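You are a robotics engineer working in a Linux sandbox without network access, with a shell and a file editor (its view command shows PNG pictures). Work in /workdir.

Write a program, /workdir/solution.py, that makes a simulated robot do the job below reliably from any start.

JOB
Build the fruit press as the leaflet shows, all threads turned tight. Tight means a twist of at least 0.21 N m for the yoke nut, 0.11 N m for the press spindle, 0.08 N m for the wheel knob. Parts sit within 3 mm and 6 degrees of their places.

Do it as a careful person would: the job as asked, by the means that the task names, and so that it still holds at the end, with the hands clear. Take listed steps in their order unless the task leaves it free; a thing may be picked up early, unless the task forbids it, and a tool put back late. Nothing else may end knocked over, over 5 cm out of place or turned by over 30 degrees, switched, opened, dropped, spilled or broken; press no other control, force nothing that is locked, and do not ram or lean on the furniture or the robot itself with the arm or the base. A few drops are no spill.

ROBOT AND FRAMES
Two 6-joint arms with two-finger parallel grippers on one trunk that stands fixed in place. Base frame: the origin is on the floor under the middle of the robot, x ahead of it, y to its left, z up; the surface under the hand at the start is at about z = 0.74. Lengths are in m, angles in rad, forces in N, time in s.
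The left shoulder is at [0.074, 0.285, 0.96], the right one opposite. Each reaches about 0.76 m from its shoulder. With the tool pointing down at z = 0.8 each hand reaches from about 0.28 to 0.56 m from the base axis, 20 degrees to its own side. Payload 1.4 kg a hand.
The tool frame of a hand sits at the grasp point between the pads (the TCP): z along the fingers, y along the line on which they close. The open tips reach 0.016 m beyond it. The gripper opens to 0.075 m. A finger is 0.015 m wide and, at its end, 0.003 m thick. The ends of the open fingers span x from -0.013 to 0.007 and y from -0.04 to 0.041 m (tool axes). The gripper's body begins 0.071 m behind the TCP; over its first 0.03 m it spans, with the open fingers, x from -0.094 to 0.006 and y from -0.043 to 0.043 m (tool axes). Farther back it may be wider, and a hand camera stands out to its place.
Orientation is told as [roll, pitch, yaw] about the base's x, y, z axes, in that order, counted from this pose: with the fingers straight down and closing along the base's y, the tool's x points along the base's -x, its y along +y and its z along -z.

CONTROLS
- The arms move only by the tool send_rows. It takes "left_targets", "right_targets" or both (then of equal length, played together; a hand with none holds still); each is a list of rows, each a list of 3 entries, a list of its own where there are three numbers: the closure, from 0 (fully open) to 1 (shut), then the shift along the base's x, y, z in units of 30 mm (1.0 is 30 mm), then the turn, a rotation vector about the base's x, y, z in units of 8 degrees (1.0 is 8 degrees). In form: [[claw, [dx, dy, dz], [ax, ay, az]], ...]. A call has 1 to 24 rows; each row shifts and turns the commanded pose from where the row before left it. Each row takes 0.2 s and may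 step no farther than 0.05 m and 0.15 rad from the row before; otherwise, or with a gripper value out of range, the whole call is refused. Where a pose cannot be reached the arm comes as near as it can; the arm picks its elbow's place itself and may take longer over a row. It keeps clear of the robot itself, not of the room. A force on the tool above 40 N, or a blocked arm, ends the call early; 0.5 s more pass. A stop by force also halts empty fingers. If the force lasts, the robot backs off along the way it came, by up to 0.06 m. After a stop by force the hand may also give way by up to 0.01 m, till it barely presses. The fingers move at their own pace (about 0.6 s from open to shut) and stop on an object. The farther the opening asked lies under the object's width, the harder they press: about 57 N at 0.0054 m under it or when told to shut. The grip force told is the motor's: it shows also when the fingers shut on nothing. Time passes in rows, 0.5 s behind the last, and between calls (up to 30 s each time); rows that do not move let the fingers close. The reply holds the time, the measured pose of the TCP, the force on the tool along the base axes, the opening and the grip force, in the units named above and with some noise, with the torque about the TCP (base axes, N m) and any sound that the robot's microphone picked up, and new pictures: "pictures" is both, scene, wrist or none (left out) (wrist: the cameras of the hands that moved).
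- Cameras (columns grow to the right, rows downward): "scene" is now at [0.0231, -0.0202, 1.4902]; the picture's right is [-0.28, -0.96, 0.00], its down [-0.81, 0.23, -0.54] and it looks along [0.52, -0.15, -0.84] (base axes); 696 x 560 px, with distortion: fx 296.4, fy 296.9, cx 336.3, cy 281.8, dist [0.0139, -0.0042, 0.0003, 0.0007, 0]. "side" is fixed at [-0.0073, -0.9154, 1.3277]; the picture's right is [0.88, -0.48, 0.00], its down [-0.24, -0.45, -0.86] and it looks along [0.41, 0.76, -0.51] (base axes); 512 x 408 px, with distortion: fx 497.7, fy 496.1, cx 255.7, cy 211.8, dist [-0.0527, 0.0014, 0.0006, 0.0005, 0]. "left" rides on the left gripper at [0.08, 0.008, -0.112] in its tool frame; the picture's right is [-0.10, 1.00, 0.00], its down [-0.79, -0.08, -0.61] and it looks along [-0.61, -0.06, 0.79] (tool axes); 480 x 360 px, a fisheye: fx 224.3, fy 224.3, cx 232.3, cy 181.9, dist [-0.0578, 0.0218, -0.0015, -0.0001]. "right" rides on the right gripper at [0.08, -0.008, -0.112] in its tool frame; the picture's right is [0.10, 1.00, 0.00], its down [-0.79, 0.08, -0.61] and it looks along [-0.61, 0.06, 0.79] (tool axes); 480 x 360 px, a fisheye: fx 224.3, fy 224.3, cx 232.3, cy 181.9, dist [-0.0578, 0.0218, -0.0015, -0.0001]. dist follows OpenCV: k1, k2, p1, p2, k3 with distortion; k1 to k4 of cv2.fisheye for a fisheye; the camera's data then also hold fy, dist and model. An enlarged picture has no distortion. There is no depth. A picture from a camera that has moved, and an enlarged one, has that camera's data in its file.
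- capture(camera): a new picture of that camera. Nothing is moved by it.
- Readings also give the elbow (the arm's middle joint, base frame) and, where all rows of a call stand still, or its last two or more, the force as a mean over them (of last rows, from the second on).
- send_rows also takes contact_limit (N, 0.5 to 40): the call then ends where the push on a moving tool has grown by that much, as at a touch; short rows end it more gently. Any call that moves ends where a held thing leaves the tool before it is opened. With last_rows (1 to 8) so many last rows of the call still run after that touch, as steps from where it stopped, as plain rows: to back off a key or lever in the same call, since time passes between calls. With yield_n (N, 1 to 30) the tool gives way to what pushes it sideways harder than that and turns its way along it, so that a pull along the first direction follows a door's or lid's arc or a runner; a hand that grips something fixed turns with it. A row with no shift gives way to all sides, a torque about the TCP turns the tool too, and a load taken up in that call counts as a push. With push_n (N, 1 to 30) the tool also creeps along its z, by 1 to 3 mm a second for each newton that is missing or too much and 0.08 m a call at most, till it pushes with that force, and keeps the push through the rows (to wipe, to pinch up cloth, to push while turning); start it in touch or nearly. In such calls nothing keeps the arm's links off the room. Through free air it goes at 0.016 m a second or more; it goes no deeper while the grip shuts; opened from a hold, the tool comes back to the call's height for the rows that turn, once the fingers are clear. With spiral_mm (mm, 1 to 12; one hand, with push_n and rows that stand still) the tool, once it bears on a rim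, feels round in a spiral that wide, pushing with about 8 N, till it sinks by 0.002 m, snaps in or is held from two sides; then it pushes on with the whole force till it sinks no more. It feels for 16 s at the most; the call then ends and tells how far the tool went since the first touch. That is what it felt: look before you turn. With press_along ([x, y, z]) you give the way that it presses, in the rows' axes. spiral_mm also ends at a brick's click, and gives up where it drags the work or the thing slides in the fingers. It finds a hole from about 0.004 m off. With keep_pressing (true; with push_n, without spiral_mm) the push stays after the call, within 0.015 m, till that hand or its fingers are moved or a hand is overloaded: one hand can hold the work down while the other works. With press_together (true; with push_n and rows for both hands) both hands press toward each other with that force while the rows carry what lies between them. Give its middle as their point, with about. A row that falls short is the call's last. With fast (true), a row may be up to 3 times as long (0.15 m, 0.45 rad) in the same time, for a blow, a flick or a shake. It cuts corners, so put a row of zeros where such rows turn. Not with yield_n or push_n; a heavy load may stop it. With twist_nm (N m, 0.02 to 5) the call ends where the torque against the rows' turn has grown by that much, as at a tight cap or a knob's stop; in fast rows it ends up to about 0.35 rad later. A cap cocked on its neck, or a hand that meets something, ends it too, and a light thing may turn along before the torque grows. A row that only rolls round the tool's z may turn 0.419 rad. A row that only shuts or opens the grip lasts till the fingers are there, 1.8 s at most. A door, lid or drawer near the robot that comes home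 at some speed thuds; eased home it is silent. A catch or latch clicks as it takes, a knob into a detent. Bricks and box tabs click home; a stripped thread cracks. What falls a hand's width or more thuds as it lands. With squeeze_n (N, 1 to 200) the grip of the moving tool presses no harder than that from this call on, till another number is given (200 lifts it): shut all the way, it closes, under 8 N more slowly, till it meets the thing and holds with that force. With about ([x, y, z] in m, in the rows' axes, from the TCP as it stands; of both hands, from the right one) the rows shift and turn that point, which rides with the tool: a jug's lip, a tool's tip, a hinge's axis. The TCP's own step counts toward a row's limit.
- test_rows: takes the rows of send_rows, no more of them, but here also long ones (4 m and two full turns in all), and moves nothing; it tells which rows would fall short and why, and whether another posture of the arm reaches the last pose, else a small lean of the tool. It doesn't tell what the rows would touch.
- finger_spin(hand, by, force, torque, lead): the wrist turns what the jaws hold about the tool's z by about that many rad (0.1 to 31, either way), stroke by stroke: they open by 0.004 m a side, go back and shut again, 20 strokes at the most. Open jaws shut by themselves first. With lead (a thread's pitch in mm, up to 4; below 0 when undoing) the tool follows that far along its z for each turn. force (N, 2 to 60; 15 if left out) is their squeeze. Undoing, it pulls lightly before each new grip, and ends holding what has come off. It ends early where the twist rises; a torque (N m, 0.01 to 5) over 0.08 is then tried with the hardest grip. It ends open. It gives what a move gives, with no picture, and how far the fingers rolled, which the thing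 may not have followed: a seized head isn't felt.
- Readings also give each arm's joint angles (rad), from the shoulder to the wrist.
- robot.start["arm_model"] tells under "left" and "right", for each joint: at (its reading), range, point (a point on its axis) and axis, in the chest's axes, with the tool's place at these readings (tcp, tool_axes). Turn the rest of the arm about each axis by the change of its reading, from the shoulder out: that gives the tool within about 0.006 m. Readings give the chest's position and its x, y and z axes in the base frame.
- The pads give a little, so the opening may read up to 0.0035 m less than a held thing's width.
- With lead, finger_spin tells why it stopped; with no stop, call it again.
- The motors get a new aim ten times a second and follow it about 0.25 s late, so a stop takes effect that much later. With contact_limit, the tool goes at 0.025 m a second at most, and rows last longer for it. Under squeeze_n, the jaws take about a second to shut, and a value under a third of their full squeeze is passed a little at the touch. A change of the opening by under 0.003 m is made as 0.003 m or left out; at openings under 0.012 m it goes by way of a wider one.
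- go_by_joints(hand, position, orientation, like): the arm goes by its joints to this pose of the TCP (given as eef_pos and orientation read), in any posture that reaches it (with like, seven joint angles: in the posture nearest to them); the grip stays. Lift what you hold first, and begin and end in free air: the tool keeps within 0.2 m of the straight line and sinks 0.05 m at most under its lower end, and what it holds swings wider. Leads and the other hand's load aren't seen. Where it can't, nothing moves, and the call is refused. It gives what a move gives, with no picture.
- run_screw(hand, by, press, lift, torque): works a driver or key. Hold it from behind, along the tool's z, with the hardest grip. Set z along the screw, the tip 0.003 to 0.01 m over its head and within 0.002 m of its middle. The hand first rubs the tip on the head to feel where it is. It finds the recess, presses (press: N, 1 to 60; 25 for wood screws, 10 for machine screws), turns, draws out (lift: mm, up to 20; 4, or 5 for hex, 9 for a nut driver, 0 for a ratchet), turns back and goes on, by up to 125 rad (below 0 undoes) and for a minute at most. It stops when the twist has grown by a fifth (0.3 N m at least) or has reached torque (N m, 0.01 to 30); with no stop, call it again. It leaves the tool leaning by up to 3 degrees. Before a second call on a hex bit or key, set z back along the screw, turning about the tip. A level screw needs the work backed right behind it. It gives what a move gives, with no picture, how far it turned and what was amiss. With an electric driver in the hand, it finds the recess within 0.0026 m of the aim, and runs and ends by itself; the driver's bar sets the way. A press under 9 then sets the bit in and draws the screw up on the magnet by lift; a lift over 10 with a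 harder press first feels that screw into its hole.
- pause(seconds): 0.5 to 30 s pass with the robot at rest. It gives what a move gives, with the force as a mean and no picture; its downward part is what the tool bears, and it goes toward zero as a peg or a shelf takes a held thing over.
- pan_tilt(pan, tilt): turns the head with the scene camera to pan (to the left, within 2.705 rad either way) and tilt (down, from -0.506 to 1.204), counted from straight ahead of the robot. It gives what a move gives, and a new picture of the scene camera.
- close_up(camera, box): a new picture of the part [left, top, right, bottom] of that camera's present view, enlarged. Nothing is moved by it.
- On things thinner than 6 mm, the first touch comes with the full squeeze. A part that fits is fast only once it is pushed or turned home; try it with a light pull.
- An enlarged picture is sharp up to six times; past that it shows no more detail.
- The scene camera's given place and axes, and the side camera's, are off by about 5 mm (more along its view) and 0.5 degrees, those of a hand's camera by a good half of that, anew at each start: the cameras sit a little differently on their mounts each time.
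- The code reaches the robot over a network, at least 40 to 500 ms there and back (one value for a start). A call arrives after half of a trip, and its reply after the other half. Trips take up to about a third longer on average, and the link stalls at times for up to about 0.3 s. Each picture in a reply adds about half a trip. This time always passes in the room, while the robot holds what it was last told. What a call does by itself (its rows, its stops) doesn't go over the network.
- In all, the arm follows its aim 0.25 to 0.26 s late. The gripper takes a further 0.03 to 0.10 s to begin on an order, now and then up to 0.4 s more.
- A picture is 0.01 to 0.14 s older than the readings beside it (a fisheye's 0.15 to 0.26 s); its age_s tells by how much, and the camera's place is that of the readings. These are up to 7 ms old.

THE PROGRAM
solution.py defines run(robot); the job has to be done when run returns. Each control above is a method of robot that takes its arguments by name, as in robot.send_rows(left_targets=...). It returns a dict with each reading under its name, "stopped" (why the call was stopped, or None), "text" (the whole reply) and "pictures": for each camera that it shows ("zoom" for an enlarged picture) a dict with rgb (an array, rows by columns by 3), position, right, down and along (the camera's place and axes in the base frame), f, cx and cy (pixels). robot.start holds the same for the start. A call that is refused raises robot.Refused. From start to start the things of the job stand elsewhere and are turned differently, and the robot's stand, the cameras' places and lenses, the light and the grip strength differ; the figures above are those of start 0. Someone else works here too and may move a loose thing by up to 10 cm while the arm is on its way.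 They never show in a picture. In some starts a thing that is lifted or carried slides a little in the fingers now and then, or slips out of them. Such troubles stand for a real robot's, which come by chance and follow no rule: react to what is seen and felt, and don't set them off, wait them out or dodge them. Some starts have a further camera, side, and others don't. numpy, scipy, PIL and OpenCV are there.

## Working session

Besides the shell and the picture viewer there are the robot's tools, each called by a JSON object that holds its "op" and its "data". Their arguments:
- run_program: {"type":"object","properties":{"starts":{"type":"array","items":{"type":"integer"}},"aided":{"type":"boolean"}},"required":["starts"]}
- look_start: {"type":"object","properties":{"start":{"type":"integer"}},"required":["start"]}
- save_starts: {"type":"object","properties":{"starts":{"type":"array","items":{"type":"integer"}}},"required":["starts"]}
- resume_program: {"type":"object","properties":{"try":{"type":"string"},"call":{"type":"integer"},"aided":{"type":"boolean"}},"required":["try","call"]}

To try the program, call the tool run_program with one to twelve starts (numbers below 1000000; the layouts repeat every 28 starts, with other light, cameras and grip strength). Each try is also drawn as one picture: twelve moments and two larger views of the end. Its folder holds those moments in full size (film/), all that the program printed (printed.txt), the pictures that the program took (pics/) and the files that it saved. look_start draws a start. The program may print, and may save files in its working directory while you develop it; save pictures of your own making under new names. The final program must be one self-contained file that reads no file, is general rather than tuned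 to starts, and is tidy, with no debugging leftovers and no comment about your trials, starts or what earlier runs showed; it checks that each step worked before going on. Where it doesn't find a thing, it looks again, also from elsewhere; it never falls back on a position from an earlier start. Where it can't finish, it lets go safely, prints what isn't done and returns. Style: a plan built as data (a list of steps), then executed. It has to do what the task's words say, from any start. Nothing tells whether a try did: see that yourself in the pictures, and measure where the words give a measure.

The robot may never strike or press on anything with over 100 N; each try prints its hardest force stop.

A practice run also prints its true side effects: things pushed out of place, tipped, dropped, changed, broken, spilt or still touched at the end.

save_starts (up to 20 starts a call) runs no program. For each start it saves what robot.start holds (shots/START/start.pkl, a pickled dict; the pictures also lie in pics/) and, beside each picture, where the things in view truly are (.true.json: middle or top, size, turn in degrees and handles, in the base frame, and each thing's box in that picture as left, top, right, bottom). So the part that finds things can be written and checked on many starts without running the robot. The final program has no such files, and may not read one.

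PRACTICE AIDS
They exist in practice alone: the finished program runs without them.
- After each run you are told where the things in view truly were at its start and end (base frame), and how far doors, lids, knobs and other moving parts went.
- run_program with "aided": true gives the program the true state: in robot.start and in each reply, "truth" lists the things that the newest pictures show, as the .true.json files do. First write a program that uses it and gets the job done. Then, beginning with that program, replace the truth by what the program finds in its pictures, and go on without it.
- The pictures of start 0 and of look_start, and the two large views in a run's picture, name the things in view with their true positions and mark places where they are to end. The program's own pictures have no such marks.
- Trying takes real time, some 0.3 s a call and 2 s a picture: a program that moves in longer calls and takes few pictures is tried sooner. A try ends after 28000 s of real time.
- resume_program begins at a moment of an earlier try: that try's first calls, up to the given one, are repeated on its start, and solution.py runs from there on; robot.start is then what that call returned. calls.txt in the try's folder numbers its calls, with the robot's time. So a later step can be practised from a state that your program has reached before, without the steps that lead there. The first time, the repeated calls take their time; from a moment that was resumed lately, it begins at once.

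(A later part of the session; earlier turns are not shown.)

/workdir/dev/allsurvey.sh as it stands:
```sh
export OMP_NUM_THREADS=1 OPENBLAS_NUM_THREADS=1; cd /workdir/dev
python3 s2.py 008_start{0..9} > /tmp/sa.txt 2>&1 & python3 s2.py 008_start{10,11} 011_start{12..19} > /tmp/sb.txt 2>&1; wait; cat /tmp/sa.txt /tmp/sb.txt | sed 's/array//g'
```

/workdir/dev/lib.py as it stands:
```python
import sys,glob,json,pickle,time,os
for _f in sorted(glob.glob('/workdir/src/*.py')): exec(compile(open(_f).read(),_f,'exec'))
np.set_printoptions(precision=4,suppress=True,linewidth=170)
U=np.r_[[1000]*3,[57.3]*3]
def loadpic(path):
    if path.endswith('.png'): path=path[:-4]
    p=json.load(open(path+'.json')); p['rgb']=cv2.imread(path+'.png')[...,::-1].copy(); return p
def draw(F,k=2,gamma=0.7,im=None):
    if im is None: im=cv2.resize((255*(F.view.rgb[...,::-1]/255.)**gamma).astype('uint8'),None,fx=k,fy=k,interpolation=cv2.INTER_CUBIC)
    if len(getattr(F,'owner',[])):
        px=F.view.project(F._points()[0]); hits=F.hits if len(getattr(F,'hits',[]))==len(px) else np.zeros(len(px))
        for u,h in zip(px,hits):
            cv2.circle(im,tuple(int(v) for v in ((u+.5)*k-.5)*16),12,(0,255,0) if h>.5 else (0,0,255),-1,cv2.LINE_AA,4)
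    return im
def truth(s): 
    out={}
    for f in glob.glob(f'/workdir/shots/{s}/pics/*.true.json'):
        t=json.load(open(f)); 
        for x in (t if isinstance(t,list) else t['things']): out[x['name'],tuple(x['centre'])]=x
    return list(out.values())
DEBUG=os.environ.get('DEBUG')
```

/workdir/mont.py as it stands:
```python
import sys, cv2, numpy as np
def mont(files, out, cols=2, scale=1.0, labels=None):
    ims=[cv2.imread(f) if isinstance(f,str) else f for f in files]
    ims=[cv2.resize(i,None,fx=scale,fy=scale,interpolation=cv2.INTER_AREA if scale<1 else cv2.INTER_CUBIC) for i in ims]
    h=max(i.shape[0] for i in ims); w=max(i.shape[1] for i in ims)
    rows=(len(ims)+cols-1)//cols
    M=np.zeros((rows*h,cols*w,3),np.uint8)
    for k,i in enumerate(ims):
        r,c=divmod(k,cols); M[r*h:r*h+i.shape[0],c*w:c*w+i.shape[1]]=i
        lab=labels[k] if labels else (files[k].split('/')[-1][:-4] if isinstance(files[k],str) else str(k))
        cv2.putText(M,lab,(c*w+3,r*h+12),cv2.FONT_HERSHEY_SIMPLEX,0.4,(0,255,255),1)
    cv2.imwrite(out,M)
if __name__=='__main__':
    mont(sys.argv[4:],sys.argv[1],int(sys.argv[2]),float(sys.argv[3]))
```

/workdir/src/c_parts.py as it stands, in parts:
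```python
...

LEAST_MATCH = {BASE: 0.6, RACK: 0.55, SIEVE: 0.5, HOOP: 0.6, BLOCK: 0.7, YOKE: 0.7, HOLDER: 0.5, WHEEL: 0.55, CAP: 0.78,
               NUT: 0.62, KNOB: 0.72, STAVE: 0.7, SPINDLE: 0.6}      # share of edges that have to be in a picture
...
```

View /workdir/v/s0.png

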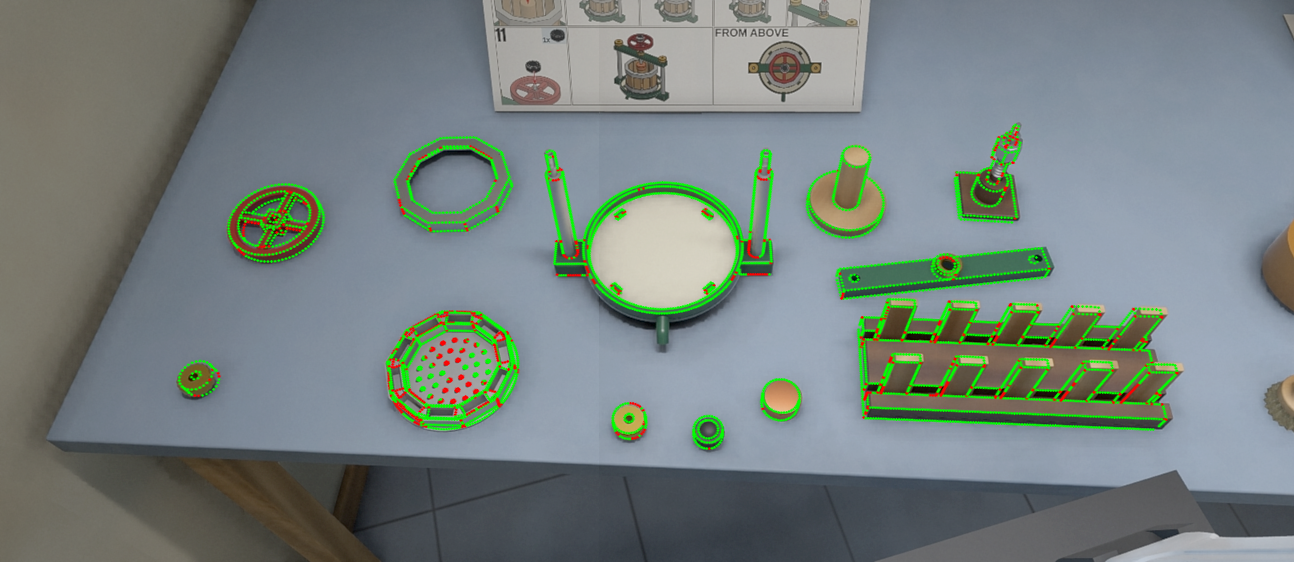

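```bash
cd /workdir/dev; export OMP_NUM_THREADS=1 OPENBLAS_NUM_THREADS=1; DEBUG=1 python3 s2.py 008_start2 2>&1 | grep 'press base'; DEBUG=1 python3 s2.py 011_start19 2>&1 | grep 'press base'; cd ..; python3 - <<'E'
import glob,cv2
ims=[cv2.imread(sorted(glob.glob(f'/workdir/runs/{d}/pics/*_scene.png'))[-1])[120:440,60:660] for d in ('008_start2','011_start19','011_start17','011_start12')]
import numpy as np
cv2.imwrite('/workdir/v/a.png',np.vstack([np.hstack(ims[:2]),np.hstack(ims[2:])]))
E
```

```text
press base [ 0.449  -0.1914] 0.57 0.91 1005 1005 1.0
press base [ 0.4368 -0.1837] 0.3 0.92 981 979 1.0
press base [ 0.4484 -0.1783] 0.35 0.88 1003 1004 1.0
press base [ 0.4408 -0.1922] 0.31 0.88 978 978 1.0
press base [ 0.4867 -0.1761] 0.55 0.88 1000 1000 1.0
press base [ 0.4762 -0.1678] 0.39 0.85 995 996 1.0
press base [ 0.4716 -0.1767] 0.31 0.88 980 980 1.0
press base [ 0.4861 -0.1824] 0.32 0.85 979 979 1.0
```

View /workdir/v/a.png

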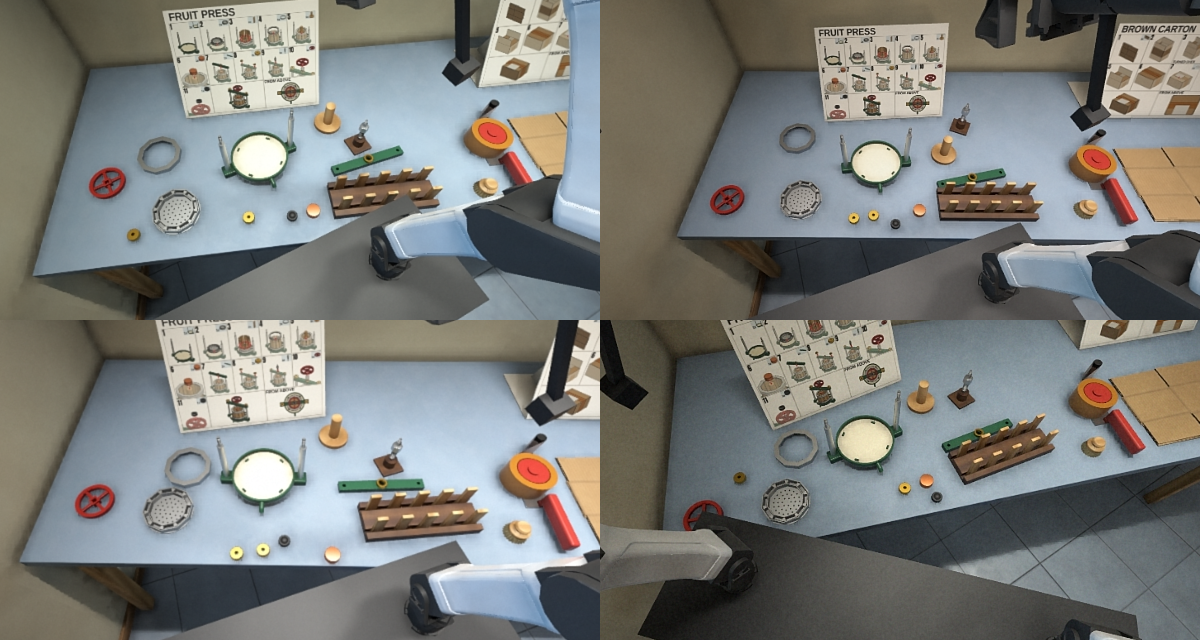

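```bash
cd /workdir; sed -i 's/LEAST_MATCH = {BASE: 0.6, RACK: 0.55,/LEAST_MATCH = {BASE: 0.45, RACK: 0.5,/' src/c_parts.py; bash dev/allsurvey.sh | cut -c1-170; python3 mont.py v/a.png 4 0.6 v/m0.png v/m2.png v/m5.png v/m8.png v/m12.png v/m14.png v/m16.png v/m18.png
```

```text
008_start0 6.9 missing [] match 85 90 65 86 92 92 87 81 92 85 72 86 62 71 77 80 70 76 73 75 72 76 74 yaw 75 err [4. 6.] 10.0 [([120., 195.]), ([579., 361.])]
008_start1 6.0 missing ['thrust cap'] match 85 90 68 82 93 94 89 79 0 71 67 85 61 77 80 78 78 86 77 91 85 70 57 yaw 81 err [-11.   6.] 11.0 [([126., 179.]), ([557., 383.]
008_start2 6.2 missing [] match 87 89 68 86 92 94 92 79 88 81 77 87 72 83 90 91 89 80 82 80 77 76 82 yaw 89 err [-6.  5.] 11.0 [([ 97., 172.]), ([538., 395.])]
008_start3 6.4 missing [] match 85 92 67 86 93 92 85 81 89 78 74 83 67 78 80 82 74 75 78 80 73 66 66 yaw 72 err [6. 2.] 11.0 [([143., 236.]), ([587., 405.])]
008_start4 6.6 missing [] match 86 92 65 87 93 93 90 80 92 75 77 85 66 82 76 80 72 73 82 81 78 78 82 yaw 92 err [-2.  2.] 10.0 [([113., 205.]), ([618., 399.])]
008_start5 6.2 missing [] match 85 91 65 81 89 93 87 80 86 75 64 75 63 78 72 77 81 85 70 65 59 68 74 yaw 72 err [2. 7.] 10.0 [([ 70., 159.]), ([549., 424.])]
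008_start6 6.3 missing [] match 87 91 68 84 93 91 86 79 90 77 71 88 68 75 71 71 73 73 75 53 60 72 63 yaw 83 err [ 6. 14.] 10.0 [([107., 186.]), ([542., 369.])]
008_start7 5.8 missing ['thrust cap', 'second nut', 'knob'] match 87 91 64 86 92 90 89 82 0 79 0 0 66 72 75 73 70 75 79 74 77 73 74 yaw 82 err [ 6. -4.] 10.0 [([ 75., 234
008_start8 5.6 missing [] match 87 90 70 87 92 94 95 82 92 82 76 86 68 77 74 83 70 76 76 73 69 70 76 yaw 71 err [ 3. -2.] 10.0 [([135., 183.]), ([546., 361.])]
008_start9 5.9 missing [] match 85 93 67 85 90 95 90 81 88 84 74 85 74 74 94 89 83 83 83 82 82 80 84 yaw 72 err [ 4. -2.] 10.0 [([100., 167.]), ([587., 377.])]
008_start10 6.3 missing [] match 86 93 60 84 90 93 91 80 84 76 70 84 67 82 85 82 81 77 79 81 79 81 75 yaw 71 err [-1. -6.] 11.0 [([ 83., 176.]), ([614., 383.])]
008_start11 6.9 missing [] match 87 92 65 85 91 89 87 79 93 77 73 84 73 71 75 74 74 76 76 76 75 72 80 yaw 89 err [5. 6.] 11.0 [([ 87., 191.]), ([586., 345.])]
011_start12 9.5 missing ['hand wheel'] match 85 93 68 82 89 89 90 0 91 80 73 84 62 78 66 65 59 66 76 71 70 69 77 yaw 130 err [-3. -0.] 8.0 [([123., 152.]), ([691., 483.])
011_start13 9.1 missing [] match 86 92 65 87 92 92 88 79 89 83 74 81 68 86 82 83 82 87 82 87 83 83 81 yaw 72 err [2. 4.] 10.0 [([ 76., 189.]), ([650., 390.])]
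011_start14 7.9 missing [] match 84 91 65 86 93 93 89 78 90 71 65 86 67 79 76 85 78 64 62 64 59 63 66 yaw 71 err [-7.  3.] 10.0 [([134., 227.]), ([546., 387.])]
011_start15 8.9 missing [] match 85 92 65 83 93 92 89 79 86 78 71 84 66 76 79 78 77 82 68 78 78 81 81 yaw 71 err [  4. -13.] 10.0 [([ 73., 173.]), ([635., 392.])]
011_start16 8.3 missing [] match 87 93 63 85 93 91 85 83 89 79 76 83 73 79 72 69 64 78 80 80 81 75 73 yaw 72 err [-4. -0.] 11.0 [([137., 241.]), ([608., 414.])]
011_start17 8.7 missing [] match 85 93 65 81 92 93 91 81 84 72 72 84 64 84 85 82 79 85 82 82 79 79 81 yaw 71 err [ 4. -7.] 11.0 [([ 82., 175.]), ([610., 370.])]
011_start18 8.3 missing [] match 85 92 64 77 90 91 90 81 88 71 72 85 61 76 70 74 75 70 72 69 54 61 63 yaw 76 err [8. 6.] 10.0 [([ 93., 179.]), ([606., 367.])]
011_start19 6.9 missing [] match 86 92 68 88 93 95 86 83 89 77 76 88 65 81 76 86 82 83 79 78 81 78 82 yaw 79 err [-5.  6.] 10.0 [([138., 202.]), ([561., 361.])]
```

View /workdir/v/a.png

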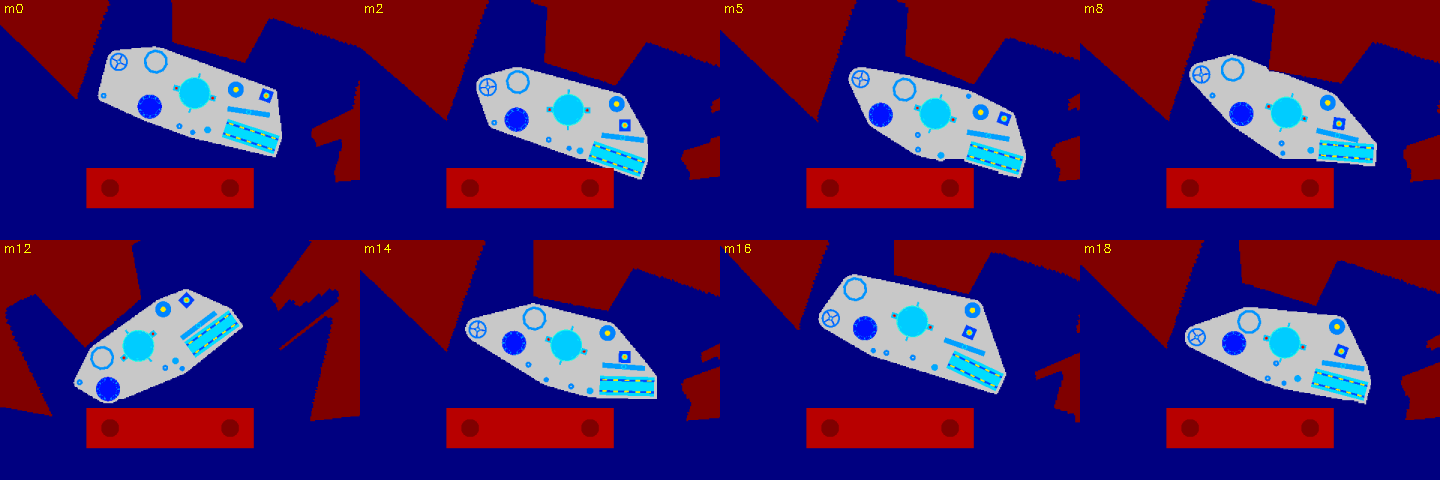

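```bash
cd /workdir; python3 - <<'E'
import glob,cv2
ims=[cv2.imread(sorted(glob.glob(f'/workdir/runs/{d}/pics/*_scene.png'))[-1])[150:450,60:660] for d in ('008_start7','008_start1')]
import numpy as np
a=np.hstack(ims); b=np.hstack([cv2.resize(cv2.imread(f'/workdir/v/m{k}.png'),(600,400)) for k in (7,1)])
cv2.imwrite('/workdir/v/a.png',np.vstack([a,b]))
E
cd dev; python3 - <<'E'
from lib import *
for s in (7,1):
    for t in truth(s): 
        if t['name']!='beech stave': print(s,t['name'],t['centre'])
E
```

```text
7 press base [0.524, -0.081, 0.826]
7 sieve base [0.509, 0.2, 0.749]
7 top hoop [0.715, 0.176, 0.747]
7 press block [0.595, -0.315, 0.782]
7 thrust cap [0.385, 0.098, 0.748]
7 press yoke [0.423, -0.322, 0.752]
1 press base [0.449, -0.215, 0.826]
1 sieve base [0.427, 0.054, 0.749]
1 top hoop [0.675, 0.004, 0.747]
1 press block [0.503, -0.428, 0.782]
1 thrust cap [0.21, -0.287, 0.748]
1 press yoke [0.316, -0.471, 0.752]
```

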